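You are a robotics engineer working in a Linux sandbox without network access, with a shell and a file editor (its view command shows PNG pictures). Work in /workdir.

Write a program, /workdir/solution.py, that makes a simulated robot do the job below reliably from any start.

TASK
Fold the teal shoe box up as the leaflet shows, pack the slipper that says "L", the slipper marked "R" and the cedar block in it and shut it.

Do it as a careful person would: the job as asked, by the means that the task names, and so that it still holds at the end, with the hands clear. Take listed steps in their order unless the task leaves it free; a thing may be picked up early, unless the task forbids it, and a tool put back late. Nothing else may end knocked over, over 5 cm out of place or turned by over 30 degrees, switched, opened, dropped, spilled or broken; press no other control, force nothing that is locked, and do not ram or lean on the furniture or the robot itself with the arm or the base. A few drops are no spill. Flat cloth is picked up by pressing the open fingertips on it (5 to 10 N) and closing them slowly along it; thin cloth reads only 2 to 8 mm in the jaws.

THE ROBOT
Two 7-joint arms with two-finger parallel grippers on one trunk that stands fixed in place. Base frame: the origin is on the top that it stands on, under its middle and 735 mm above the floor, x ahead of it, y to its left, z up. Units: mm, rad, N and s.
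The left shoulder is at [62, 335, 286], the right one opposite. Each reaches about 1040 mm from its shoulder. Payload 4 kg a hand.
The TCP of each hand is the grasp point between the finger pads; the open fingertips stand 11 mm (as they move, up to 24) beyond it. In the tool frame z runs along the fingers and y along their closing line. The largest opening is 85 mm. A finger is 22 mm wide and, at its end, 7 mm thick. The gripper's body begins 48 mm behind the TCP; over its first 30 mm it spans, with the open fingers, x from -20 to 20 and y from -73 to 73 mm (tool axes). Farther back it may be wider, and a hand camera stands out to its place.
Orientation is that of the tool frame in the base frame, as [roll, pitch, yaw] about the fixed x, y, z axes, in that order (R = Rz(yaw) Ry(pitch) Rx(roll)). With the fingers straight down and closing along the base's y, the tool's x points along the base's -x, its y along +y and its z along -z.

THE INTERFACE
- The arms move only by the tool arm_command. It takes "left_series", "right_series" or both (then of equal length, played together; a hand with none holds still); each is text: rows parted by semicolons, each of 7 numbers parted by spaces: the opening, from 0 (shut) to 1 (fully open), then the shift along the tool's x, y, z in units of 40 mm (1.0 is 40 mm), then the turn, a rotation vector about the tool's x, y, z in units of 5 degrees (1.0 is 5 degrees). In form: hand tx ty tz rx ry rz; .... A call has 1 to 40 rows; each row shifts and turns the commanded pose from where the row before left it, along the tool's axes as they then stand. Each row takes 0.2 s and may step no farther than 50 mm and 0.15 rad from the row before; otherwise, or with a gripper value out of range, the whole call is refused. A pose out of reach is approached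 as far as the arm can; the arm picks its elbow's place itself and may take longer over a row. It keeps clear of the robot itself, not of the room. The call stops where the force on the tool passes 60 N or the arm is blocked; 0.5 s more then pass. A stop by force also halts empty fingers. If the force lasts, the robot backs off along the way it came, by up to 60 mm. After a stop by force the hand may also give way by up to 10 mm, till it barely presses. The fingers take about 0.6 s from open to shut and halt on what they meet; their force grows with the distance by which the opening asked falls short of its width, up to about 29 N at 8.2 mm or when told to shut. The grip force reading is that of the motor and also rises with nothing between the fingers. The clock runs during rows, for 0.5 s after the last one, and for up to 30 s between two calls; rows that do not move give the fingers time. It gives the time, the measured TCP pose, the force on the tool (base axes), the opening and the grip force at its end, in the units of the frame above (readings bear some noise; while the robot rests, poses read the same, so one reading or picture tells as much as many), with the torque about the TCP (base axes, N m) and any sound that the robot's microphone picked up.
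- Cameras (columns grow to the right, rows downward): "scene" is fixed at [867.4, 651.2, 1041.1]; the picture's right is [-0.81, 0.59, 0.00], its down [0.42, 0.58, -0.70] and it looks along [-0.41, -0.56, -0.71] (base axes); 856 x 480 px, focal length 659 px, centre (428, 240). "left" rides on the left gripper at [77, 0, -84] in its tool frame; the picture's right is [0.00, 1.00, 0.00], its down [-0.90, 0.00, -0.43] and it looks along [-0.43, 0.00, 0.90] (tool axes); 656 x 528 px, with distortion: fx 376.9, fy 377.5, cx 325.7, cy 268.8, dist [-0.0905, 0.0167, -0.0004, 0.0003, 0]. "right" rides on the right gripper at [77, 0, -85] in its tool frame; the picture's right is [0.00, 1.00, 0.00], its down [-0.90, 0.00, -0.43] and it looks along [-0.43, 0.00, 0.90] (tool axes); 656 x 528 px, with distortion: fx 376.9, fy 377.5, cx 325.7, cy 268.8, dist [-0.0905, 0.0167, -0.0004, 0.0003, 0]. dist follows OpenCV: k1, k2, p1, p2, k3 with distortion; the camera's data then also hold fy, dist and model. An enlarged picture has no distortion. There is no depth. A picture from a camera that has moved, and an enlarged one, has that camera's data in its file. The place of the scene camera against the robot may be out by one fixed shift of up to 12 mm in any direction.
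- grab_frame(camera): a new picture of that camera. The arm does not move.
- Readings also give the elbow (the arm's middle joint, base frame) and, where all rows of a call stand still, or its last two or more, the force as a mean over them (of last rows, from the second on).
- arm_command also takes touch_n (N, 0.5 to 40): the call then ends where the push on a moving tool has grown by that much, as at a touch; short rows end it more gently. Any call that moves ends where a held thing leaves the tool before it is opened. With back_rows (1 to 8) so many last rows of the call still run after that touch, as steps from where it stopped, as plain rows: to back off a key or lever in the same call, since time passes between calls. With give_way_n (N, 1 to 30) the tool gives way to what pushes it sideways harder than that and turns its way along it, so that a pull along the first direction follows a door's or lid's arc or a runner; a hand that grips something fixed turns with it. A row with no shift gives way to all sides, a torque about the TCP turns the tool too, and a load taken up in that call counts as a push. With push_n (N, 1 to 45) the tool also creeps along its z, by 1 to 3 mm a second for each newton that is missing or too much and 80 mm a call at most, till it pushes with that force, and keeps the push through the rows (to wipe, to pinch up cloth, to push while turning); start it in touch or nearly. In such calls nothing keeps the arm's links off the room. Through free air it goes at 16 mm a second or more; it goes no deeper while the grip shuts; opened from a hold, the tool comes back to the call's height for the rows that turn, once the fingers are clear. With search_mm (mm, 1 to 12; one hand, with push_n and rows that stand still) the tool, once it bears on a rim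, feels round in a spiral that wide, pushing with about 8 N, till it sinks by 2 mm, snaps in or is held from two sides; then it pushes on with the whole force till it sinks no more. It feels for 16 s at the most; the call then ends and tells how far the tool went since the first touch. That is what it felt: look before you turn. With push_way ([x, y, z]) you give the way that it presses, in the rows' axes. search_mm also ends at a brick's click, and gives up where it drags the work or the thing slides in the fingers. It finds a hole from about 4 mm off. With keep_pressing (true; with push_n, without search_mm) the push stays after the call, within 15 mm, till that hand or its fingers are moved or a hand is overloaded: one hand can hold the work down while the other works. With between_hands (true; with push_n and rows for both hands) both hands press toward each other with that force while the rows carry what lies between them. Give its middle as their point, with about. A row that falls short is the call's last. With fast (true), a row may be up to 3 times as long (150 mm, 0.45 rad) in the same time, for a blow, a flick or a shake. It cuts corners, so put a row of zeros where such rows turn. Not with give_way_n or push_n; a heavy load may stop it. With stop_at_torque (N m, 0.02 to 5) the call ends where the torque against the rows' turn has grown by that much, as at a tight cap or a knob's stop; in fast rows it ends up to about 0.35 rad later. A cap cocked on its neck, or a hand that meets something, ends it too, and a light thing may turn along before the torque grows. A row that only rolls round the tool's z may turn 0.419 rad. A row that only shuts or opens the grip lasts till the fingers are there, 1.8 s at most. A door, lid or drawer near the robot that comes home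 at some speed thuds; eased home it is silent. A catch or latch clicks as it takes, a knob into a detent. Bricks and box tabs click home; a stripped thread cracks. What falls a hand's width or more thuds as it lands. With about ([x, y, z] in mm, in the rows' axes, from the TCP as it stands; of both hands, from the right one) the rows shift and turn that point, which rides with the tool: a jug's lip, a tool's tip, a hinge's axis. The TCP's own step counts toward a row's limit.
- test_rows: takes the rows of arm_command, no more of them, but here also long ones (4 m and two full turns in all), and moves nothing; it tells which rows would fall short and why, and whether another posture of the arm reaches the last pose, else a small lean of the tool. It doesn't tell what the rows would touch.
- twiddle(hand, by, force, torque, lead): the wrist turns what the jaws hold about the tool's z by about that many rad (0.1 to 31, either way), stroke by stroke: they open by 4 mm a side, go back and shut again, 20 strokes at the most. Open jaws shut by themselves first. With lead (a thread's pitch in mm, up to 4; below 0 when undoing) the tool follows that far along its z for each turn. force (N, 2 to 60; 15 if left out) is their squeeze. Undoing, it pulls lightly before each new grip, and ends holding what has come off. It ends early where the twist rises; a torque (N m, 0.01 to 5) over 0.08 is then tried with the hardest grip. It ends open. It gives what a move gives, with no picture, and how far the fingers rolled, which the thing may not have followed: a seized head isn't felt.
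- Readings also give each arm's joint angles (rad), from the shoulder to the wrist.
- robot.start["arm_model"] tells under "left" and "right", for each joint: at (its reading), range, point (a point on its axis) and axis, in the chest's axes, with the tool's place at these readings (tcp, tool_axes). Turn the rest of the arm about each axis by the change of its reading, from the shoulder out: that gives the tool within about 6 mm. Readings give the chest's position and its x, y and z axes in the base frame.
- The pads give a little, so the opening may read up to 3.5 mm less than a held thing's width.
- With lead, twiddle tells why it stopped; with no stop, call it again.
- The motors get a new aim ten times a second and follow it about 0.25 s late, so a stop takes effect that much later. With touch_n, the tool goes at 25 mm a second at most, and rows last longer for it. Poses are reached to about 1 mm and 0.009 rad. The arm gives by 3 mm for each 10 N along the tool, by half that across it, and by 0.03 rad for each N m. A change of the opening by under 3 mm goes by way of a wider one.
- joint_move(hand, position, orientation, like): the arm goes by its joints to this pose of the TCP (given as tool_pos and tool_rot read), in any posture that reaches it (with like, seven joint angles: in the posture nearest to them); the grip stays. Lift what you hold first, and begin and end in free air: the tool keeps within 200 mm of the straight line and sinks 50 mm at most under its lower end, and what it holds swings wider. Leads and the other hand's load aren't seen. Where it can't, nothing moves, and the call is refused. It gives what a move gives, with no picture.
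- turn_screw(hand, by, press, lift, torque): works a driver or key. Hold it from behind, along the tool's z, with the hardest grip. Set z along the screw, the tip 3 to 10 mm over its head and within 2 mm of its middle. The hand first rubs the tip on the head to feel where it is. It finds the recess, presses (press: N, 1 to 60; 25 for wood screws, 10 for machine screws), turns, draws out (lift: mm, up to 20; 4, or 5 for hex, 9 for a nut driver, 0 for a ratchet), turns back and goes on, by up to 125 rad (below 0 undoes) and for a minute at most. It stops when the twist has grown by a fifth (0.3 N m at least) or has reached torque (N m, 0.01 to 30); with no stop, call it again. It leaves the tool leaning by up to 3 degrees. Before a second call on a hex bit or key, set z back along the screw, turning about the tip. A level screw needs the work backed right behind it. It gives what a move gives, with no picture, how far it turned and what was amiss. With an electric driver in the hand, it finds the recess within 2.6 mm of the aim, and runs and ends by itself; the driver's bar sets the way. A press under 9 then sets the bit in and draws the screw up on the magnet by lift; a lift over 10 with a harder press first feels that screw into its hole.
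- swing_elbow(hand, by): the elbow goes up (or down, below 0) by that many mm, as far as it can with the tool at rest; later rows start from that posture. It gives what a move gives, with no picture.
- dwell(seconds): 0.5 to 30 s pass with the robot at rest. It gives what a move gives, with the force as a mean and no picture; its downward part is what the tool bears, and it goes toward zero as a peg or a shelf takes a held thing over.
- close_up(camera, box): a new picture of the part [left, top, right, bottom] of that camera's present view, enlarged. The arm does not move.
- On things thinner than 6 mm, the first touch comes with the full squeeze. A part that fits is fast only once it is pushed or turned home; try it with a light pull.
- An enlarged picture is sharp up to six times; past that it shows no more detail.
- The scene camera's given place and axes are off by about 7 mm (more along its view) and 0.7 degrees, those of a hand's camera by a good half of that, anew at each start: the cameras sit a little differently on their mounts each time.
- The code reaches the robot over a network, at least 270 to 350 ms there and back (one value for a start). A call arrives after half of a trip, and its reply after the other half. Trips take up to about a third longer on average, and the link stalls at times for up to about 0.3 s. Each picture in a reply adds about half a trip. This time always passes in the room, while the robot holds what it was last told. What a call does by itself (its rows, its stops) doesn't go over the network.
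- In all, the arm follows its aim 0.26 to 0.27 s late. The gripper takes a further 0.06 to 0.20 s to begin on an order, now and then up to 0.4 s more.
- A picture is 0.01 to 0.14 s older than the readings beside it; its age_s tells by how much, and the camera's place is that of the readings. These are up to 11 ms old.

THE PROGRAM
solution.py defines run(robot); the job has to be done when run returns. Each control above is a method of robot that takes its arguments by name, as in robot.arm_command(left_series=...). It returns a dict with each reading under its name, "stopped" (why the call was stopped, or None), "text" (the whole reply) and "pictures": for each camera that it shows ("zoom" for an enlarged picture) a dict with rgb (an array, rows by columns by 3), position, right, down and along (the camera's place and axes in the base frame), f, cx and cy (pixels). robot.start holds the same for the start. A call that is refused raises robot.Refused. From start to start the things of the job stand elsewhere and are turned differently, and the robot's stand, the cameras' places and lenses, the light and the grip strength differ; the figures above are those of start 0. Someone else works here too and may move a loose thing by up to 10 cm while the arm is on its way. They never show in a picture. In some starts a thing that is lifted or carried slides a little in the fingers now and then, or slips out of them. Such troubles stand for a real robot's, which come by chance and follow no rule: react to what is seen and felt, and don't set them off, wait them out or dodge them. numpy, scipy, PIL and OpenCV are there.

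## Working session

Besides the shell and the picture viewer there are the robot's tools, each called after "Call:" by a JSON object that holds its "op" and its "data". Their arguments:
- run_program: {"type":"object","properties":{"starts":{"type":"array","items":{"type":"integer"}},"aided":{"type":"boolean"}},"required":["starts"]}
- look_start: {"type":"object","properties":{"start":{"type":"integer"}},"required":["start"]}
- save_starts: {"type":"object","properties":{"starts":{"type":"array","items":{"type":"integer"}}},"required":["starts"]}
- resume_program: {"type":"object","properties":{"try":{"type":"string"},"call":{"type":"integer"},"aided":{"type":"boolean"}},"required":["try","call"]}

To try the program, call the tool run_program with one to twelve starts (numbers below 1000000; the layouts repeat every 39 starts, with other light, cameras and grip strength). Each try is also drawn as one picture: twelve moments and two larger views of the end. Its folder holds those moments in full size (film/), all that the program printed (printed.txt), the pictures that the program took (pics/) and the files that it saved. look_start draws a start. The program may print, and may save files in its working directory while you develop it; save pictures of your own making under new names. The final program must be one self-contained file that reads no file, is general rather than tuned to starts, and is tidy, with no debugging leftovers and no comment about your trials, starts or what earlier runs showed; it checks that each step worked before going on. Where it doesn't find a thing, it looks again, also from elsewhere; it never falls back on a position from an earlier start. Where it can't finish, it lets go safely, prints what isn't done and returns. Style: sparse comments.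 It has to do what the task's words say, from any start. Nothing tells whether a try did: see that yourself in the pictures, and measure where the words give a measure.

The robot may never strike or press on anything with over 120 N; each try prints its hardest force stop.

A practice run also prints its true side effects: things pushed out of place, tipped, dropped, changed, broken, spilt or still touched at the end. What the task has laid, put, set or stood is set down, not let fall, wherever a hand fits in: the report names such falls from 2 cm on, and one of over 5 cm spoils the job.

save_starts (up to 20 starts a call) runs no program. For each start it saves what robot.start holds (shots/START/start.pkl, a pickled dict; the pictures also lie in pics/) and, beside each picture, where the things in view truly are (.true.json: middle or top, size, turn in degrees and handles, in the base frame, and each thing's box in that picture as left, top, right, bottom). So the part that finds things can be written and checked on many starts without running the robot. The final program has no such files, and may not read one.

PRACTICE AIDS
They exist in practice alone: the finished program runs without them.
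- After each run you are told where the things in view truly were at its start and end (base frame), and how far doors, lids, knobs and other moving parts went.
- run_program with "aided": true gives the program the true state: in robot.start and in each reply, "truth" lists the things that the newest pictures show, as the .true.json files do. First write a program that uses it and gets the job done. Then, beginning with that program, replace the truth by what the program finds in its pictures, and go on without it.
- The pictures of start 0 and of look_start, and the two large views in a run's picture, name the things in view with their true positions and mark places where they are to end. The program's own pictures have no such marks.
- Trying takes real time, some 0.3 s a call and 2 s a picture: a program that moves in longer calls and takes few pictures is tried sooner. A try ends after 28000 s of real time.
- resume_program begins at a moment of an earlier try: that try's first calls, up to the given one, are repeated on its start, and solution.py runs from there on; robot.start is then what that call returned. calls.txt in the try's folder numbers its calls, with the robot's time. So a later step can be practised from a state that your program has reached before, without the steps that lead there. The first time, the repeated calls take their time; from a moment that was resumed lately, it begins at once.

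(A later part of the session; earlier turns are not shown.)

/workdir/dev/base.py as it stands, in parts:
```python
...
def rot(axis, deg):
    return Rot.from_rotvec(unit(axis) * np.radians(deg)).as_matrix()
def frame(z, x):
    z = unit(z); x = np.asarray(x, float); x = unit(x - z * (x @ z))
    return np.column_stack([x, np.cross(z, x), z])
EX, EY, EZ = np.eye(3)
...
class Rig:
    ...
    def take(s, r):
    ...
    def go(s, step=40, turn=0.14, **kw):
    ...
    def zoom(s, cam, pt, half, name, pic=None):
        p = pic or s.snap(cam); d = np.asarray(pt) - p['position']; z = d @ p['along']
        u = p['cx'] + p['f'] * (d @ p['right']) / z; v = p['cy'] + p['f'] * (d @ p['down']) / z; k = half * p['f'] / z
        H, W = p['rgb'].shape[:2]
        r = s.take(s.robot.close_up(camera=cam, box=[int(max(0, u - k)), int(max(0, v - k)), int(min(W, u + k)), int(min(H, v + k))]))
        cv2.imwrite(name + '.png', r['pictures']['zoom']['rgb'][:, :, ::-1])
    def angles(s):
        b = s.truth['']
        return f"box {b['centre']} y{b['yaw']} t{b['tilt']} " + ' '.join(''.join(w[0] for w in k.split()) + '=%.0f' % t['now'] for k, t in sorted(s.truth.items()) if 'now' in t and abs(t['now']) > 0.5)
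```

View /tmp/m.png

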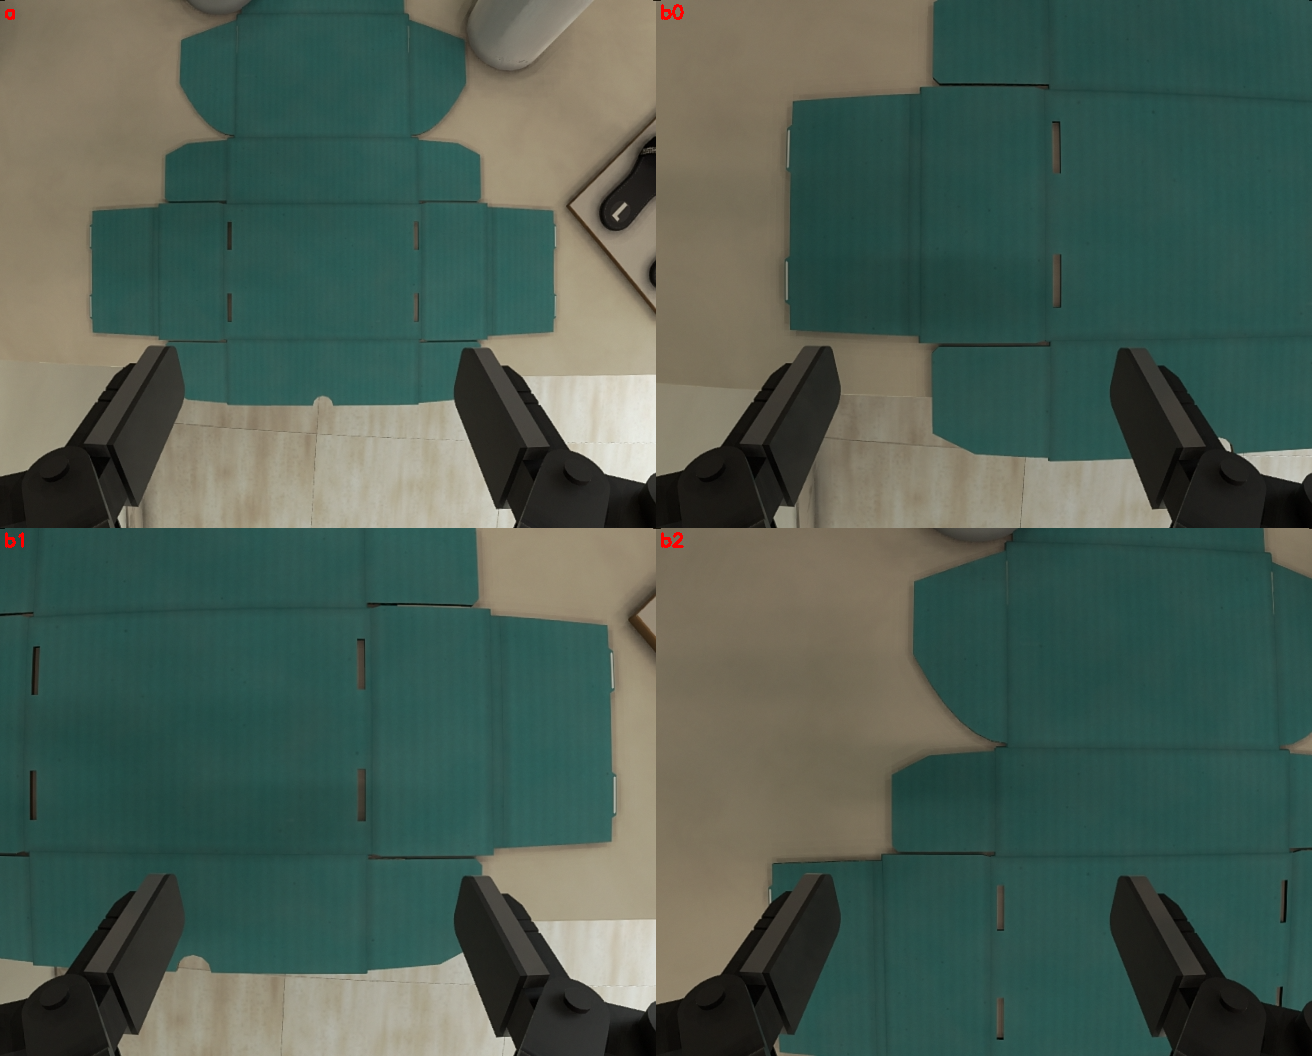

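```bash
cd /workdir; ls runs/004_start6/pics; cat > rect.py <<'E'
import json,cv2,numpy as np,sys
def proj(c,P):
    d=P-np.array(c['position']); z=d@c['along']; x=d@c['right']/z; y=d@c['down']/z
    if 'dist' in c:
        k1,k2,p1,p2,k3=c['dist']; r=x*x+y*y; s=1+k1*r+k2*r*r+k3*r**3
        x,y=x*s+2*p1*x*y+p2*(r+2*x*x), y*s+p1*(r+2*y*y)+2*p2*x*y
    return c['cx']+c['f']*x, c['cy']+c.get('fy',c['f'])*y
def rect(f,ctr,yaw,X=(-380,170),Y=(-280,280),k=2,z=3):
    c=json.load(open(f+'.json')); im=cv2.imread(f+'.png')
    xs,ys=np.meshgrid(np.arange(*X,1/k),np.arange(*Y,1/k),indexing='ij'); a=np.radians(yaw-90)
    P=np.stack([ctr[0]+xs*np.cos(a)-ys*np.sin(a),ctr[1]+xs*np.sin(a)+ys*np.cos(a),xs*0+z],-1)
    u,v=proj(c,P); o=cv2.remap(im,np.float32(u-.5),np.float32(v-.5),cv2.INTER_CUBIC)
    o=cv2.convertScaleAbs(o,alpha=1.5)
    for x in range(-400,400,20):
        for y in range(-400,400,20):
            cv2.circle(o,(int((y-Y[0])*k),int((x-X[0])*k)),2 if x%100==0 and y%100==0 else 0,(0,0,255),-1)
    return o
if __name__=='__main__':
    o=rect('runs/004_start6/pics/001_right',(340,126),91.3)
    cv2.imwrite('/tmp/m.png',o)
    for f,ctr,yaw in [('runs/004_start6/pics/001_right',(340,126),91.3),('runs/004_start6/pics/004_right',(340,126),91.3),('shots/14/pics/000_scene',(280,-57),103)]:
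        o=rect(f,ctr,yaw).astype(float); o=cv2.medianBlur(o.astype(np.float32),5)
        m=((o[...,1]-o[...,2])/(o.sum(2)+1)>0.07).astype(np.uint8)
        c=max(cv2.findContours(m,0,1)[0],key=cv2.contourArea)
        print([(float(p[1]/2-380),float(p[0]/2-280)) for p in cv2.approxPolyDP(c,2.5,True)[:,0]])
E
python3 rect.py
cat > dev/e2.py <<'E'
def run(robot):
    r = Rig(robot)
    r.go(right=(np.array([400, -200, 300]), frame(-EZ, -EX)))
    r.go(left=(np.array([400, 250, 200.]), frame(-EZ, -EX)))
    Rs = frame(EY, EZ) @ rot(EY, 25.5)
    o = r.go(right=(np.array([400, -150, 250]) - Rs @ np.array([77, 0, -85]), Rs)); print(o['text'], r.err)
    def z(n, d, h):
        print(n, r.p['left'], r.R['left'].round(2).tolist(), r.w['left']); r.zoom('right', r.p['left'] + d, h, n)
    z('z4', [-20, 0, 90], 130)
    r.go(left=(None, None, 0)); r.go(left=(None, None, 0))
    z('z3', [0, 0, 30], 60)
    r.go(left=(None, frame(-EZ, EY)))
    z('z2', [0, 0, 50], 90)
    r.go(left=(None, None, 0.5))
    z('z1', [0, 0, 50], 90)
    r.go(left=(None, None, 1))
    z('z0', [0, 0, 50], 90)
E
cat dev/base.py dev/e2.py > solution.py
```

```text
000_left.json
000_left.png
000_right.json
000_right.png
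000_scene.json
000_scene.png
002_right.json
002_right.png
004_right.json
004_right.png
007_right.json
007_right.png
009_right.json
009_right.pngTraceback (most recent call last):
  File "/workdir/rect.py", line 19, in <module>
    o=rect('runs/004_start6/pics/001_right',(340,126),91.3)
  File "/workdir/rect.py", line 9, in rect
    c=json.load(open(f+'.json')); im=cv2.imread(f+'.png')
                ~~~~^^^^^^^^^^^
FileNotFoundError: [Errno 2] No such file or directory: 'runs/004_start6/pics/001_right.json'
```

Call:
{"op": "run_program", "data": {"starts": [0], "aided": true}}

```text
start 0: the program ran to its end; ended at 21 s after 18 calls; force stops 0; side effects: none; picture: runs/005_start0/film.png
truly, at the start (base frame, mm): teal shoe box middle [363.0, -275.0, 2.0], turned 98.0 degrees; slipper middle [315.0, 255.0, 25.0], turned -58.0 degrees; teal shoe box inside top [359.0, -276.0, 3.0], turned 98.0 degrees; slipper middle [235.0, 206.0, 25.0], turned -61.0 degrees; cedar block middle [345.0, 115.0, 17.0], turned -145.0 degrees; teal shoe box front wall middle [472.0, -259.0, 2.0], turned to 0.0 degrees (shut 90.0, open 0.0); teal shoe box right front ear middle [450.0, -122.0, 2.0], turned to -0.0 degrees (shut 90.0, open 0.0); teal shoe box left front ear middle [491.0, -396.0, 2.0], turned to -0.0 degrees (shut 90.0, open 0.0); white work board middle [298.0, 192.0, 4.0], turned -149.0 degrees; teal shoe box right inner wall middle [330.0, -53.0, 2.0], turned to 0.0 degrees (shut 90.0, open 0.0); teal shoe box right outer wall middle [341.0, -132.0, 2.0], turned to 0.0 degrees (shut 90.0, open 0.0); teal shoe box left outer wall middle [384.0, -419.0, 2.0], turned to 0.0 degrees (shut 90.0, open 0.0); teal shoe box right wall top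 middle [336.0, -92.0, 2.0], turned to 0.0 degrees (shut 90.0, open 0.0); teal shoe box left wall top middle [390.0, -458.0, 2.0], turned to 0.0 degrees (shut 90.0, open 0.0); teal shoe box back wall middle [253.0, -291.0, 2.0], turned to -0.0 degrees (shut 90.0, open 0.0); teal shoe box left inner wall middle [395.0, -497.0, 2.0], turned to 0.0 degrees (shut 90.0, open 0.0)
truly, at the end (base frame, mm): teal shoe box middle [363.0, -275.0, 2.0], turned 98.0 degrees; slipper middle [315.0, 255.0, 25.0], turned -58.0 degrees; teal shoe box inside top [359.0, -276.0, 3.0], turned 98.0 degrees; slipper middle [235.0, 206.0, 25.0], turned -61.0 degrees; cedar block middle [345.0, 115.0, 17.0], turned -145.0 degrees; teal shoe box right inner wall middle [330.0, -53.0, 2.0], turned to 0.0 degrees (shut 90.0, open 0.0); white work board middle [298.0, 192.0, 4.0], turned -149.0 degrees; teal shoe box right wall top middle [336.0, -92.0, 2.0], turned to 0.0 degrees (shut 90.0, open 0.0); teal shoe box right front ear middle [450.0, -122.0, 2.0], turned to -0.0 degrees (shut 90.0, open 0.0); teal shoe box right outer wall middle [341.0, -132.0, 2.0], turned to 0.0 degrees (shut 90.0, open 0.0); teal shoe box right back ear middle [234.0, -154.0, 2.0], turned to 0.0 degrees (shut 90.0, open 0.0); teal shoe box front wall middle [472.0, -259.0, 2.0], turned to 0.0 degrees (shut 90.0, open 0.0); teal shoe box back wall middle [253.0, -291.0, 2.0], turned to -0.0 degrees (shut 90.0, open 0.0); teal shoe box right lid wing middle [126.0, -184.0, 2.0], turned to 0.0 degrees (shut 90.0, open 0.0); teal shoe box left front ear middle [491.0, -396.0, 2.0], turned to -0.0 degrees (shut 90.0, open 0.0); teal shoe box lid middle [145.0, -307.0, 2.0], turned to 0.0 degrees (shut 90.0,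 open 0.0)
truly, parts that move: teal shoe box front wall turns from 90 (shut) to 0 (open) degrees: 0 at the start, 0 to 0 on the way, 0 at the end; teal shoe box right front ear turns from 90 (shut) to 0 (open) degrees: -0 at the start, -0 to -0 on the way, -0 at the end; teal shoe box left front ear turns from 90 (shut) to 0 (open) degrees: -0 at the start, -0 to -0 on the way, -0 at the end; teal shoe box right inner wall turns from 90 (shut) to 0 (open) degrees: 0 at the start, 0 to 0 on the way, 0 at the end; teal shoe box right outer wall turns from 90 (shut) to 0 (open) degrees: 0 at the start, 0 to 0 on the way, 0 at the end; teal shoe box left outer wall turns from 90 (shut) to 0 (open) degrees: 0 at the start, 0 to 0 on the way, 0 at the end; teal shoe box right wall top turns from 90 (shut) to 0 (open) degrees: 0 at the start, 0 to 0 on the way, 0 at the end; teal shoe box left wall top turns from 90 (shut) to 0 (open) degrees: 0 at the start, 0 to 0 on the way, 0 at the end
clock: 7.7
left_tool_pos: [398.9, 250.8, 200.4]
left_tool_rot: [3.142, 0.0, -3.142]
left_contact_force: [-0.3, -0.1, 0.4]
left_ft_torque: [0.01, 0.0, 0.01]
left_width: 85.4
left_grasp_force: 0.0
left_joint angles: [0.086, 0.234, -0.169, 1.972, 0.049, 0.939, 2.862]
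left_elbow: [156.9, 325.2, 692.0]
right_tool_pos: [399.5, -39.6, 217.8]
right_tool_rot: [-0.005, -1.126, -1.564]
right_contact_force: [0.5, 0.0, -0.4]
right_ft_torque: [-0.01, 0.0, -0.03]
right_width: 85.4
right_grasp_force: 0.1
right_joint angles: [-0.859, 2.093, -1.283, 2.016, -0.386, 0.557, 2.468]
right_elbow: [294.8, -613.7, 83.6]
right joints allow a turn about the tool's z of: [6.283, -0.873]
chest position: [-0.0, 0.2, 285.8]
chest axes: [[1.0, 0.0, 0.0], [0.0, 1.0, 0.0], [0.0, 0.0, 1.0]] {'right': array([-0.5,  0.5,  0.7])}
z4 [398.9 250.8 200.4] [[-1.0, 0.0, -0.0], [0.0, 1.0, -0.0], [0.0, -0.0, -1.0]] 85.4
z3 [398.9 250.8 200.3] [[-1.0, 0.0, -0.0], [0.0, 1.0, -0.0], [0.0, -0.0, -1.0]] 0.0
z2 [400.5 250.5 200.6] [[-0.01, 1.0, 0.0], [1.0, 0.01, -0.01], [-0.01, 0.0, -1.0]] 0.0
z1 [399.9 250.3 199.9] [[-0.0, 1.0, 0.0], [1.0, 0.0, -0.0], [-0.0, 0.0, -1.0]] 42.5
z0 [399.9 250.3 199.9] [[-0.0, 1.0, 0.0], [1.0, 0.0, -0.0], [-0.0, 0.0, -1.0]] 84.9
```

```bash
cd /workdir; sed -i 's/004_right/009_right/; s/001_right/002_right/g' rect.py; python3 rect.py; cp /tmp/m.png /tmp/m2.png; python3 - <<'E'
from rect import *
import glob
fs=sorted(glob.glob('runs/005_start0/pics/*zoom.json')); outs=[]
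for f,p in zip(fs,[(398.9,250.8,200.4),(398.9,250.8,200.3),(400.5,250.5,200.6),(399.9,250.3,199.9),(399.9,250.3,199.9)]):
    c=json.load(open(f)); im=cv2.imread(f[:-4]+'png')
    k,X,Z=(2,(-140,100),(230,-40)) if not outs else (3,(-80,80),(145,-35))
    zs,xs=np.meshgrid(np.arange(*Z,-1/k),np.arange(*X,1/k),indexing='ij')
    u,v=proj(c,np.stack([xs+p[0],xs*0+p[1],zs+p[2]],-1)); o=cv2.remap(im,np.float32(u-.5),np.float32(v-.5),cv2.INTER_CUBIC)
    o=(255*(o/255)**0.55).astype(np.uint8)
    for x in range(-200,200,10):
        for z in range(-40,300,10): cv2.circle(o,(int((x-X[0])*k),int((Z[0]-z)*k)),2 if x%50==0 and z%50==0 else 0,(0,0,255),-1)
    outs.append(o[:540,:480])
outs.append(outs[0]*0)
cv2.imwrite('/tmp/m.png',np.vstack([np.hstack(outs[:3]),np.hstack(outs[3:])]))
E
```

```text
[(-67.0, -264.5), (-55.0, -264.5), (-52.0, -266.5), (-26.0, -266.5), (-23.5, -264.5), (53.5, -266.5), (58.0, -264.5), (68.5, -264.5), (70.0, -262.5), (72.5, -188.5), (77.0, -185.0), (78.0, -170.5), (80.0, -170.5), (79.5, -175.5), (83.5, -177.5), (84.5, -170.5), (90.0, -166.0), (129.5, -158.0), (143.0, -159.0), (144.5, -154.5), (147.0, -111.5), (149.5, -108.0), (150.0, -15.0), (140.5, -8.5), (139.0, -0.5), (143.5, 6.5), (150.0, 10.0), (150.0, 102.5), (148.0, 106.0), (145.5, 144.0), (131.0, 144.5), (96.0, 152.0), (89.0, 156.0), (87.5, 172.5), (85.0, 173.5), (79.0, 170.5), (78.0, 180.0), (74.0, 183.5), (72.0, 247.5), (70.0, 259.0), (58.0, 259.5), (54.5, 261.5), (29.0, 261.0), (27.0, 259.5), (-20.0, 259.5), (-23.5, 261.5), (-64.5, 260.0), (-66.5, 249.0), (-69.5, 183.0), (-73.5, 180.0), (-74.5, 171.0), (-80.5, 174.5), (-127.5, 174.5), (-141.0, 150.0), (-144.0, 107.0), (-147.0, 104.0), (-148.0, 98.5), (-155.0, 115.5), (-163.5, 127.0), (-178.0, 140.5), (-213.0, 161.5), (-261.0, 162.0), (-265.5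, 156.5), (-285.5, 100.0), (-292.5, 97.5), (-296.0, 92.0), (-311.5, 92.5), (-312.5, -83.5), (-303.0, -93.5), (-297.0, -94.5), (-293.0, -100.0), (-289.0, -100.0), (-286.5, -103.0), (-265.5, -163.0), (-213.5, -164.0), (-183.5, -146.5), (-169.0, -134.5), (-157.0, -120.5), (-152.0, -111.0), (-153.0, -109.0), (-150.5, -103.0), (-149.0, -103.0), (-145.0, -110.0), (-142.5, -153.5), (-129.5, -178.0), (-82.0, -178.5), (-75.5, -176.0), (-75.0, -183.5), (-70.5, -188.0)]
[(-274.5, 133.0), (-285.0, 102.0), (-291.5, 100.5), (-294.5, 95.5), (-312.0, 96.5), (-306.5, -5.0), (-304.5, -89.5), (-300.0, -93.5), (-296.0, -92.5), (-293.0, -98.0), (-285.5, -101.0), (-264.5, -161.5), (-263.0, -163.0), (-211.0, -163.0), (-177.5, -142.5), (-164.0, -130.5), (-155.5, -120.0), (-150.0, -108.5), (-149.5, -101.5), (-147.5, -100.0), (-146.5, -105.5), (-143.0, -108.5), (-140.5, -151.5), (-127.5, -177.0), (-79.0, -177.5), (-73.5, -173.0), (-72.5, -184.5), (-68.5, -187.0), (-65.0, -263.5), (-51.5, -264.0), (-49.0, -266.0), (-38.5, -265.0), (-46.0, -254.0), (-45.5, -250.5), (-59.5, -239.5), (-58.5, -223.0), (-55.0, -220.0), (-28.0, -215.0), (-15.5, -218.0), (57.5, -252.0), (59.5, -254.0), (60.0, -265.0), (73.0, -263.5), (74.0, -244.0), (76.0, -243.0), (73.0, -173.0), (73.0, -80.5), (77.5, 23.0), (62.5, 18.0), (62.0, 9.0), (60.0, 5.5), (-15.5, -25.5), (-30.0, -27.0), (-50.5, -22.5), (-56.0, -20.0), (-56.5, -2.5), (-42.0, 8.5), (-41.5, 13.5), (-33.0, 23.5), (-26.5, 28.0), (-25.5, 26.5), (-18.5, 33.5), (20.5, 60.5), (28.0, 76.0), (41.5, 90.0), (44.0, 101.0), (30.5, 101.0), (29.0, 103.5), (43.0, 104.5), (45.5, 107.0), (49.5, 121.0), (53.5, 122.5), (55.5, 121.0), (54.0, 124.5), (53.0, 122.0), (52.0, 124.0), (47.0, 124.5), (43.5, 127.5), (43.0, 131.0), (-46.5, 126.5), (-141.0, 126.5), (-142.0, 109.5), (-145.0, 107.0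), (-145.5, 101.5), (-147.5, 100.5), (-150.0, 111.5), (-158.0, 125.0), (-157.5, 127.0)]
[(-367.0, 64.0), (-367.0, -88.0), (-361.0, -101.0), (-353.0, -106.5), (-346.5, -108.0), (-303.5, -108.0), (-293.5, -114.0), (-289.5, -118.5), (-269.5, -175.0), (-265.5, -178.0), (-217.5, -177.5), (-202.0, -170.0), (-182.0, -156.0), (-169.5, -144.5), (-160.5, -133.5), (-155.0, -116.5), (-152.5, -115.0), (-147.5, -125.0), (-145.0, -166.0), (-131.0, -190.5), (-83.0, -190.0), (-79.5, -186.5), (-77.5, -188.0), (-77.0, -197.0), (-72.0, -201.0), (-69.5, -273.5), (-67.5, -276.0), (-26.5, -277.5), (-22.0, -275.5), (51.0, -276.0), (53.0, -277.5), (58.0, -275.0), (68.5, -275.0), (71.5, -232.0), (71.5, -199.0), (76.0, -195.5), (76.5, -185.0), (78.5, -184.0), (84.0, -189.0), (131.0, -188.5), (143.5, -164.0), (146.0, -121.0), (148.5, -111.0), (148.0, -25.5), (137.5, -16.5), (136.5, -10.0), (138.5, -4.5), (142.5, -0.5), (146.5, 0.5), (148.0, 16.5), (147.0, 90.5), (144.0, 101.5), (141.0, 139.0), (127.5, 166.0), (118.0, 167.5), (82.5, 166.5), (74.5, 160.0), (73.5, 170.5), (68.5, 177.0), (66.0, 245.0), (62.0, 251.5), (52.5, 251.5), (44.0, 254.0), (40.5, 252.5), (23.5, 253.5), (16.0, 250.0), (10.0, 250.5), (12.5, 246.0), (11.5, 239.5), (13.5, 229.5), (13.0, 218.0), (8.5, 214.5), (11.5, 189.5), (18.5, 182.0), (32.0, 156.5), (32.5, 153.0), (30.0, 149.5), (19.5, 148.5), (6.5, 153.5), (3.0, 153.0), (-6.5, 159.0), (-33.0, 166.0), (-67.0, 230.0), (-67.5, 233.5), (-65.0, 238.0), (-54.5, 239.5), (-51.0, 250.0), (-55.0, 252.5), (-68.0, 251.0), (-73.0, 247.0), (-75.0, 175.0), (-79.0, 170.5), (-80.0, 161.0), (-82.5, 160.0), (-90.5, 165.5), (-108.5, 164.0), (-131.5, 165.0), (-134.5, 163.5), (-147.0, 140.5), (-149.5, 97.0), (-154.0, 87.5), (-156.5, 89.0), (-158.5, 98.5), (-166.0, 110.5), (-184.0, 128.0), (-218.0, 149.0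), (-232.0, 150.0), (-236.0, 146.5), (-226.5, 134.5), (-221.5, 124.5), (-218.5, 102.5), (-222.5, 86.5), (-230.5, 75.5), (-244.0, 64.5), (-260.0, 58.0), (-282.0, 58.0), (-293.5, 62.0), (-317.5, 78.5), (-323.5, 80.0), (-354.5, 77.5), (-363.5, 70.5)]
```

View /tmp/m.png

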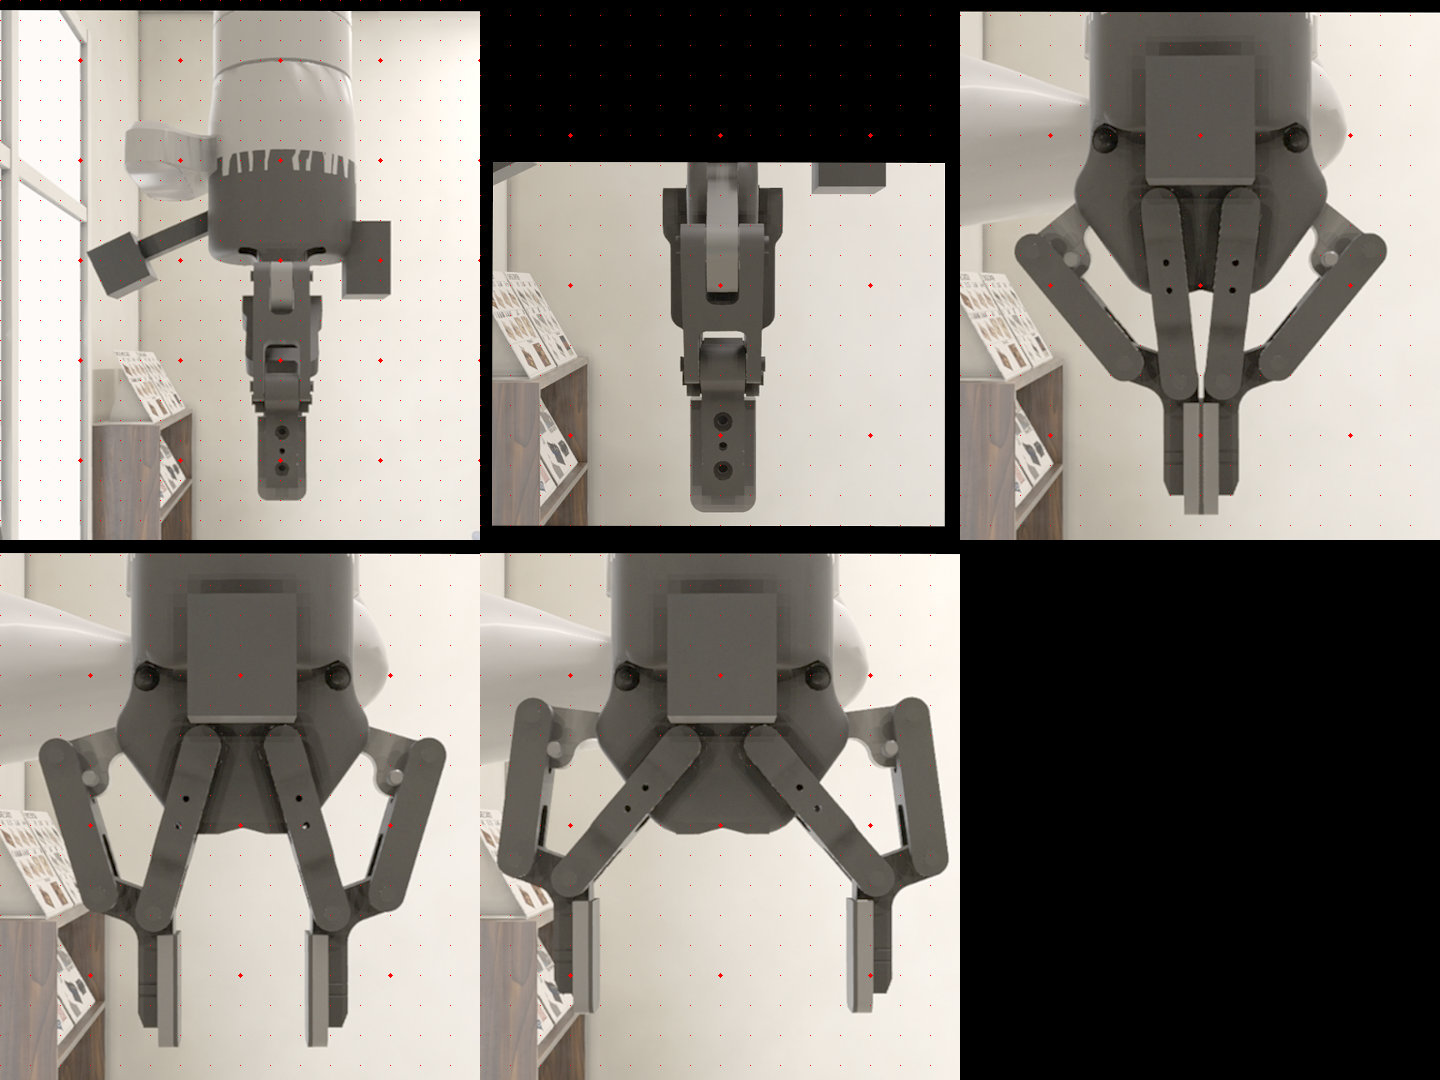

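View /tmp/m2.png

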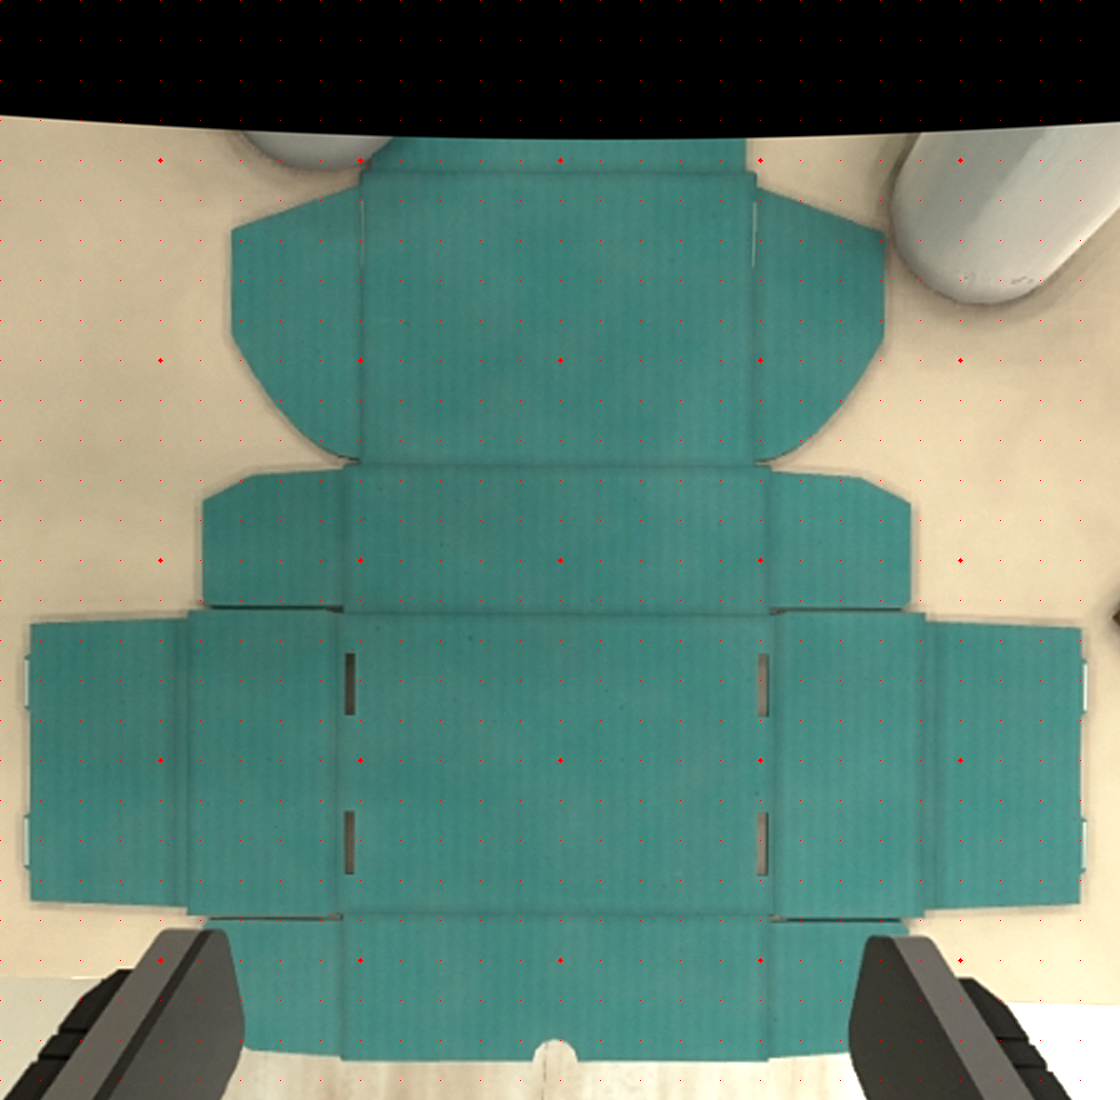

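```bash
cd /workdir; cat > dev/e3.py <<'E'
def run(robot):
    r = Rig(robot)
    b = r.truth['']; B = rot(EZ, b['yaw'] - 90); c = np.array(b['centre']) * [1, 1, 0]
    W = lambda *p: c + B @ np.array(p, float)
    def T(p, z=-EZ, x=-EX, g=0):
        R = B @ frame(z, x); return (W(*p) - R[:, 2] * 24.5, R, g)
    def rep(n, h='left'):
        print(n, 'tip', B.T @ (r.p[h] + r.R[h][:, 2] * 24.5 - c), 'F', B.T @ r.f[h], 'Fr', B.T @ r.f['right'], r.angles())
    zr = [0, 0.4, -1]
    r.go(right=[T((-30, -60, 200), zr), T((-30, -60, 12), zr)], left=[T((160, 60, 200), x=EX + 0.01 * EY), T((165, 50, 12), x=EX)])
    rep('a'); print(r.q)
    o = r.go(right=T((-30, -60, -5), zr), touch_n=8, step=3); rep('hold', 'right'); print(o['text'][:200])
    r.go(left=T((165, 50, -1), x=EX)); rep('down')
    o = r.go(left=T((150, 50, -1), x=EX), touch_n=2, step=1); rep('touch')
    e = (B.T @ (r.p['left'] - c))[0] - 11
    for a in [10, 20, 30, 45, 60]:
        t = np.radians(a); o = r.go(left=T((e - 73 + 11 + 73 * np.cos(t) + 1.5 * np.sin(t), 50, -1 + 73 * np.sin(t)), x=EX), step=4); r.take(robot.dwell(seconds=1)); rep(a)
    r.go(left=T((165, 50, 30), x=EX)); rep('rel')
    for a in [90, 105, 120, 135, 150]:
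        t = np.radians(a); r.go(left=[T((140, 50, 40), x=EX), T((74 + 12.5, 50, 50), x=EX), T((74 + 11 + 55 * np.cos(t) + 1.5 * np.sin(t), 50, 2 + 55 * np.sin(t)), x=EX)], step=10); r.take(robot.dwell(seconds=2)); rep(a)
        r.go(left=[T((85, 50, 55), x=EX), T((160, 50, 50), x=EX)], step=10); rep('rel'); r.take(robot.dwell(seconds=5)); rep('5s');
    r.take(robot.dwell(seconds=30)); rep('30s')
    r.take(robot.dwell(seconds=30)); rep('60s')
    r.go(right=T((-30, -160, 2), zr), step=8); rep('drag', 'right')
E
cat dev/base.py dev/e3.py > solution.py
```

```text
(no output)
```

Call:
{"op": "run_program", "data": {"starts": [6], "aided": true}}

```text
start 6: the program ran to its end; ended at 173 s after 38 calls; force stops 0; side effects: sandal box left side is still touched; picture: runs/006_start6/film.png
truly, at the start (base frame, mm): teal shoe box middle [340.0, 126.0, 2.0], turned 91.0 degrees; slipper middle [228.0, 494.0, 25.0], turned 135.0 degrees; teal shoe box inside top [336.0, 126.0, 3.0], turned 91.0 degrees; slipper middle [295.0, 559.0, 25.0], turned 132.0 degrees; cedar block middle [168.0, 624.0, 17.0], turned 48.0 degrees; teal shoe box left outer wall middle [343.0, -19.0, 2.0], turned to 0.0 degrees (shut 90.0, open 0.0); teal shoe box left front ear middle [452.0, -10.0, 2.0], turned to -0.0 degrees (shut 90.0, open 0.0); teal shoe box left wall top middle [344.0, -59.0, 2.0], turned to 0.0 degrees (shut 90.0, open 0.0); teal shoe box front wall middle [450.0, 129.0, 2.0], turned to 0.0 degrees (shut 90.0, open 0.0); teal shoe box left inner wall middle [345.0, -98.0, 2.0], turned to 0.0 degrees (shut 90.0, open 0.0); teal shoe box left back ear middle [234.0, -15.0, 2.0], turned to 0.0 degrees (shut 90.0, open 0.0); white work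 board middle [230.0, 559.0, 4.0], turned 44.0 degrees; teal shoe box back wall middle [229.0, 123.0, 2.0], turned to -0.0 degrees (shut 90.0, open 0.0); teal shoe box right outer wall middle [336.0, 271.0, 2.0], turned to 0.0 degrees (shut 90.0, open 0.0); teal shoe box right front ear middle [446.0, 267.0, 2.0], turned to 0.0 degrees (shut 90.0, open 0.0); teal shoe box right inner wall middle [334.0, 350.0, 2.0], turned to 0.0 degrees (shut 90.0, open 0.0)
truly, at the end (base frame, mm): teal shoe box middle [341.0, 105.0, 2.0], turned 91.0 degrees; teal shoe box inside top [337.0, 105.0, 3.0], turned 91.0 degrees; slipper middle [295.0, 559.0, 25.0], turned 132.0 degrees; teal shoe box left outer wall middle [343.0, -40.0, 2.0], turned to -0.0 degrees (shut 90.0, open 0.0); teal shoe box left wall top middle [344.0, -80.0, 2.0], turned to 0.1 degrees (shut 90.0, open 0.0); teal shoe box left back ear middle [234.0, -36.0, 2.0], turned to 0.0 degrees (shut 90.0, open 0.0); teal shoe box left inner wall middle [345.0, -119.0, 2.0], turned to 0.0 degrees (shut 90.0, open 0.0); teal shoe box right front ear middle [447.0, 246.0, 2.0], turned to 0.0 degrees (shut 90.0, open 0.0); teal shoe box front wall middle [451.0, 107.0, 2.0], turned to 0.0 degrees (shut 90.0, open 0.0); teal shoe box left front ear middle [452.0, -32.0, 2.0], turned to 0.0 degrees (shut 90.0, open 0.0); teal shoe box back wall middle [230.0, 103.0, 2.0], turned to 0.0 degrees (shut 90.0, open 0.0); teal shoe box right outer wall middle [338.0, 250.0, 2.0], turned to -0.0 degrees (shut 90.0, open 0.0); teal shoe box left lid wing middle [122.0, -24.0, 2.0], turned to 0.0 degrees (shut 90.0, open 0.0); teal shoe box right wall top middle [337.0, 290.0, 2.0], turned to 0.0 degrees (shut 90.0, open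 0.0); teal shoe box right inner wall middle [337.0, 329.0, 2.0], turned to -0.0 degrees (shut 90.0, open 0.0); teal shoe box lid middle [121.0, 101.0, 2.0], turned to -0.0 degrees (shut 90.0, open 0.0)
truly, parts that move: teal shoe box left outer wall turns from 90 (shut) to 0 (open) degrees: 0 at the start, 0 to 0 on the way, -0 at the end; teal shoe box left front ear turns from 90 (shut) to 0 (open) degrees: -0 at the start, -0 to -0 on the way, 0 at the end; teal shoe box left wall top turns from 90 (shut) to 0 (open) degrees: 0 at the start, 0 to 0.1 on the way, 0.1 at the end; teal shoe box front wall turns from 90 (shut) to 0 (open) degrees: 0 at the start, 0 to 0 on the way, 0 at the end; teal shoe box left inner wall turns from 90 (shut) to 0 (open) degrees: 0 at the start, 0 to 0 on the way, 0 at the end; teal shoe box left back ear turns from 90 (shut) to 0 (open) degrees: 0 at the start, 0 to 0 on the way, 0 at the end; teal shoe box back wall turns from 90 (shut) to 0 (open) degrees: -0 at the start, -0 to -0 on the way, 0 at the end; teal shoe box right outer wall turns from 90 (shut) to 0 (open) degrees: 0 at the start, 0 to 0 on the way, -0 at the end
along as the tool got
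touch tip [155.9  50.6  -2.2] F [-0.8 -0.5  0.4] Fr [-0.1  1.1  1.4] box [338.0, 126.0, 2.0] y92.0 t0 
10 tip [155.3  49.   12.4] F [-0.5 -0.2  0.3] Fr [0.2 0.2 0.3] box [338.0, 126.0, 2.0] y92.0 t0 
20 tip [152.2  50.5  23.7] F [0.1 0.7 0. ] Fr [0.8 0.4 0.2] box [338.0, 126.0, 2.0] y92.0 t0 
30 tip [146.9  50.6  35.2] F [ 0.4 -0.4 -0.1] Fr [-0.5 -0.1 -0.2] box [338.0, 126.0, 2.0] y92.0 t0 
45 tip [134.4  49.7  49.8] F [0.1 0.2 0.7] Fr [-0.9  0.   0.2] box [338.0, 126.0, 2.0] y92.0 t0 
60 tip [121.4  50.6  62.8] F [ 0.5 -0.   0.2] Fr [-0.4  0.4  0.7] box [338.0, 126.0, 2.0] y92.0 t0 
rel tip [162.2  50.8  28. ] F [-0.5  0.5 -0.2] Fr [-0.4 -0.7  0.7] box [338.0, 126.0, 2.0] y92.0 t0 
90 tip [89.8 48.5 59. ] F [ 0.5 -0.  -1. ] Fr [ 0.5 -0.1  0.7] box [338.0, 126.0, 2.0] y92.0 t0 
rel tip [159.6  51.7  48.7] F [ 0.1 -0.   0. ] Fr [ 0.7 -0.4  1. ] box [338.0, 126.0, 2.0] y92.0 t0 
5s tip [159.4  51.3  48.9] F [-0.1 -0.4 -0.3] Fr [ 0.2 -0.1 -0.3] box [338.0, 126.0, 2.0] y92.0 t0 
105 tip [71.5 49.7 56.1] F [ 0.1 -0.  -0.7] Fr [ 0.9 -0.2  1. ] box [338.0, 126.0, 2.0] y92.0 t0 
rel tip [160.1  50.9  49.3] F [ 0.5 -0.3  0. ] Fr [0.3 0.2 0.5] box [338.0, 126.0, 2.0] y92.0 t0 
5s tip [160.   50.8  49.7] F [ 0.2 -0.5 -0.6] Fr [-0.3  0.5  1.1] box [338.0, 126.0, 2.0] y92.0 t0 
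120 tip [60.1 48.7 51.6] F [-0.5 -0.4 -0.3] Fr [0.  0.1 1. ] box [338.0, 126.0, 2.0] y92.0 t0 
rel tip [159.1  49.3  50.7] F [0.6 0.2 0.1] Fr [-0.9 -1.1  0.8] box [338.0, 126.0, 2.0] y92.0 t0 
5s tip [159.3  49.6  50.8] F [-1.  -0.2  0.9] Fr [-0.4 -0.1  0.6] box [338.0, 126.0, 2.0] y92.0 t0 
135 tip [47.3 48.5 40.8] F [ 0.6 -0.4  0.5] Fr [-0.3  0.4  0.5] box [338.0, 126.0, 2.0] y92.0 t0 
rel tip [160.8  51.8  48.8] F [0.2 0.4 0.4] Fr [-0.6 -0.1  0.8] box [338.0, 126.0, 2.0] y92.0 t0 
5s tip [160.7  51.5  48.8] F [-0.4  0.8 -0.1] Fr [ 0.3 -0.9  0.9] box [338.0, 126.0, 2.0] y92.0 t0 
150 tip [37.5 49.6 30.6] F [ 0.2 -0.6  0. ] Fr [ 0.8 -0.4  0.4] box [338.0, 126.0, 2.0] y92.0 t0 
rel tip [161.4  49.7  52. ] F [ 0.8 -0.2  0.3] Fr [-0.  -0.3  0.7] box [338.0, 126.0, 2.0] y92.0 t0 
5s tip [160.6  50.1  51.8] F [-0.7 -0.2 -0.4] Fr [0.3 0.3 0.4] box [338.0, 126.0, 2.0] y92.0 t0 
30s tip [160.6  50.1  51.9] F [-0.6  1.1 -0.3] Fr [ 0.3 -0.2  1.1] box [338.0, 126.0, 2.0] y92.0 t0 
60s tip [160.6  50.1  51.8] F [-0.  -0.4 -1. ] Fr [-0.4 -0.6  0.7] box [338.0, 126.0, 2.0] y92.0 t0 
drag tip [ -30.  -158.9    3.5] F [-0.4  1.7  4. ] Fr [-0.4  1.7  4. ] box [341.0, 105.0, 2.0] y91.0 t0
```

```bash
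cd /workdir; cat $(ls -d runs/* | tail -1)/printed.txt
```

```text
a tip [162.9  50.4  11.2] F [-0.3  0.1 -0.3] Fr [ 0.9 -0.4 -0.1] box [340.0, 126.0, 2.0] y91.0 t0 
{'left': array([ 0.1,  0.8, -0.4,  1.8,  0.4,  0.7, -0.7]), 'right': array([ 0.5,  0.7, -0.4,  2.1, -0.3,  0.1,  2.7])}
STOP stopped in row 6 (right hand): the force on the tool changed by as much as was asked; the commanded pose now lies on the row's line, as far along as the tool got
hold tip [-29.8 -59.6   3.8] F [-0.7 -1.7  2.9] Fr [-0.7 -1.7  2.9] box [340.0, 126.0, 2.0] y91.0 t0 
clock: 8.5
left_tool_pos: [502.0, 179.5, 36.1]
left_tool_rot: [-3.14, 0.004, 0.014]
left_contact_force: [0.1, 0.2, -0.4]
left_ft_torque: [-0.03, -0.04, 0.01]
left_width: 0.0
left_grasp_force: 22.3
lef
down tip [165.7  50.3   0.1] F [-0.5 -0.4  0.1] Fr [-0.3 -0.7  3. ] box [340.0, 126.0, 2.0] y91.0 t0 
STOP stopped in row 12 (left hand): the force on the tool changed by as much as was asked; the commanded pose now lies on the row's line, as far along as the tool got
touch tip [155.9  50.6  -2.2] F [-0.8 -0.5  0.4] Fr [-0.1  1.1  1.4] box [338.0, 126.0, 2.0] y92.0 t0 
10 tip [155.3  49.   12.4] F [-0.5 -0.2  0.3] Fr [0.2 0.2 0.3] box [338.0, 126.0, 2.0] y92.0 t0 
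20 tip [152.2  50.5  23.7] F [0.1 0.7 0. ] Fr [0.8 0.4 0.2] box [338.0, 126.0, 2.0] y92.0 t0 
30 tip [146.9  50.6  35.2] F [ 0.4 -0.4 -0.1] Fr [-0.5 -0.1 -0.2] box [338.0, 126.0, 2.0] y92.0 t0 
45 tip [134.4  49.7  49.8] F [0.1 0.2 0.7] Fr [-0.9  0.   0.2] box [338.0, 126.0, 2.0] y92.0 t0 
60 tip [121.4  50.6  62.8] F [ 0.5 -0.   0.2] Fr [-0.4  0.4  0.7] box [338.0, 126.0, 2.0] y92.0 t0 
rel tip [162.2  50.8  28. ] F [-0.5  0.5 -0.2] Fr [-0.4 -0.7  0.7] box [338.0, 126.0, 2.0] y92.0 t0 
90 tip [89.8 48.5 59. ] F [ 0.5 -0.  -1. ] Fr [ 0.5 -0.1  0.7] box [338.0, 126.0, 2.0] y92.0 t0 
rel tip [159.6  51.7  48.7] F [ 0.1 -0.   0. ] Fr [ 0.7 -0.4  1. ] box [338.0, 126.0, 2.0] y92.0 t0 
5s tip [159.4  51.3  48.9] F [-0.1 -0.4 -0.3] Fr [ 0.2 -0.1 -0.3] box [338.0, 126.0, 2.0] y92.0 t0 
105 tip [71.5 49.7 56.1] F [ 0.1 -0.  -0.7] Fr [ 0.9 -0.2  1. ] box [338.0, 126.0, 2.0] y92.0 t0 
rel tip [160.1  50.9  49.3] F [ 0.5 -0.3  0. ] Fr [0.3 0.2 0.5] box [338.0, 126.0, 2.0] y92.0 t0 
5s tip [160.   50.8  49.7] F [ 0.2 -0.5 -0.6] Fr [-0.3  0.5  1.1] box [338.0, 126.0, 2.0] y92.0 t0 
120 tip [60.1 48.7 51.6] F [-0.5 -0.4 -0.3] Fr [0.  0.1 1. ] box [338.0, 126.0, 2.0] y92.0 t0 
rel tip [159.1  49.3  50.7] F [0.6 0.2 0.1] Fr [-0.9 -1.1  0.8] box [338.0, 126.0, 2.0] y92.0 t0 
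5s tip [159.3  49.6  50.8] F [-1.  -0.2  0.9] Fr [-0.4 -0.1  0.6] box [338.0, 126.0, 2.0] y92.0 t0 
135 tip [47.3 48.5 40.8] F [ 0.6 -0.4  0.5] Fr [-0.3  0.4  0.5] box [338.0, 126.0, 2.0] y92.0 t0 
rel tip [160.8  51.8  48.8] F [0.2 0.4 0.4] Fr [-0.6 -0.1  0.8] box [338.0, 126.0, 2.0] y92.0 t0 
5s tip [160.7  51.5  48.8] F [-0.4  0.8 -0.1] Fr [ 0.3 -0.9  0.9] box [338.0, 126.0, 2.0] y92.0 t0 
150 tip [37.5 49.6 30.6] F [ 0.2 -0.6  0. ] Fr [ 0.8 -0.4  0.4] box [338.0, 126.0, 2.0] y92.0 t0 
rel tip [161.4  49.7  52. ] F [ 0.8 -0.2  0.3] Fr [-0.  -0.3  0.7] box [338.0, 126.0, 2.0] y92.0 t0 
5s tip [160.6  50.1  51.8] F [-0.7 -0.2 -0.4] Fr [0.3 0.3 0.4] box [338.0, 126.0, 2.0] y92.0 t0 
30s tip [160.6  50.1  51.9] F [-0.6  1.1 -0.3] Fr [ 0.3 -0.2  1.1] box [338.0, 126.0, 2.0] y92.0 t0 
60s tip [160.6  50.1  51.8] F [-0.  -0.4 -1. ] Fr [-0.4 -0.6  0.7] box [338.0, 126.0, 2.0] y92.0 t0 
drag tip [ -30.  -158.9    3.5] F [-0.4  1.7  4. ] Fr [-0.4  1.7  4. ] box [341.0, 105.0, 2.0] y91.0 t0 
```

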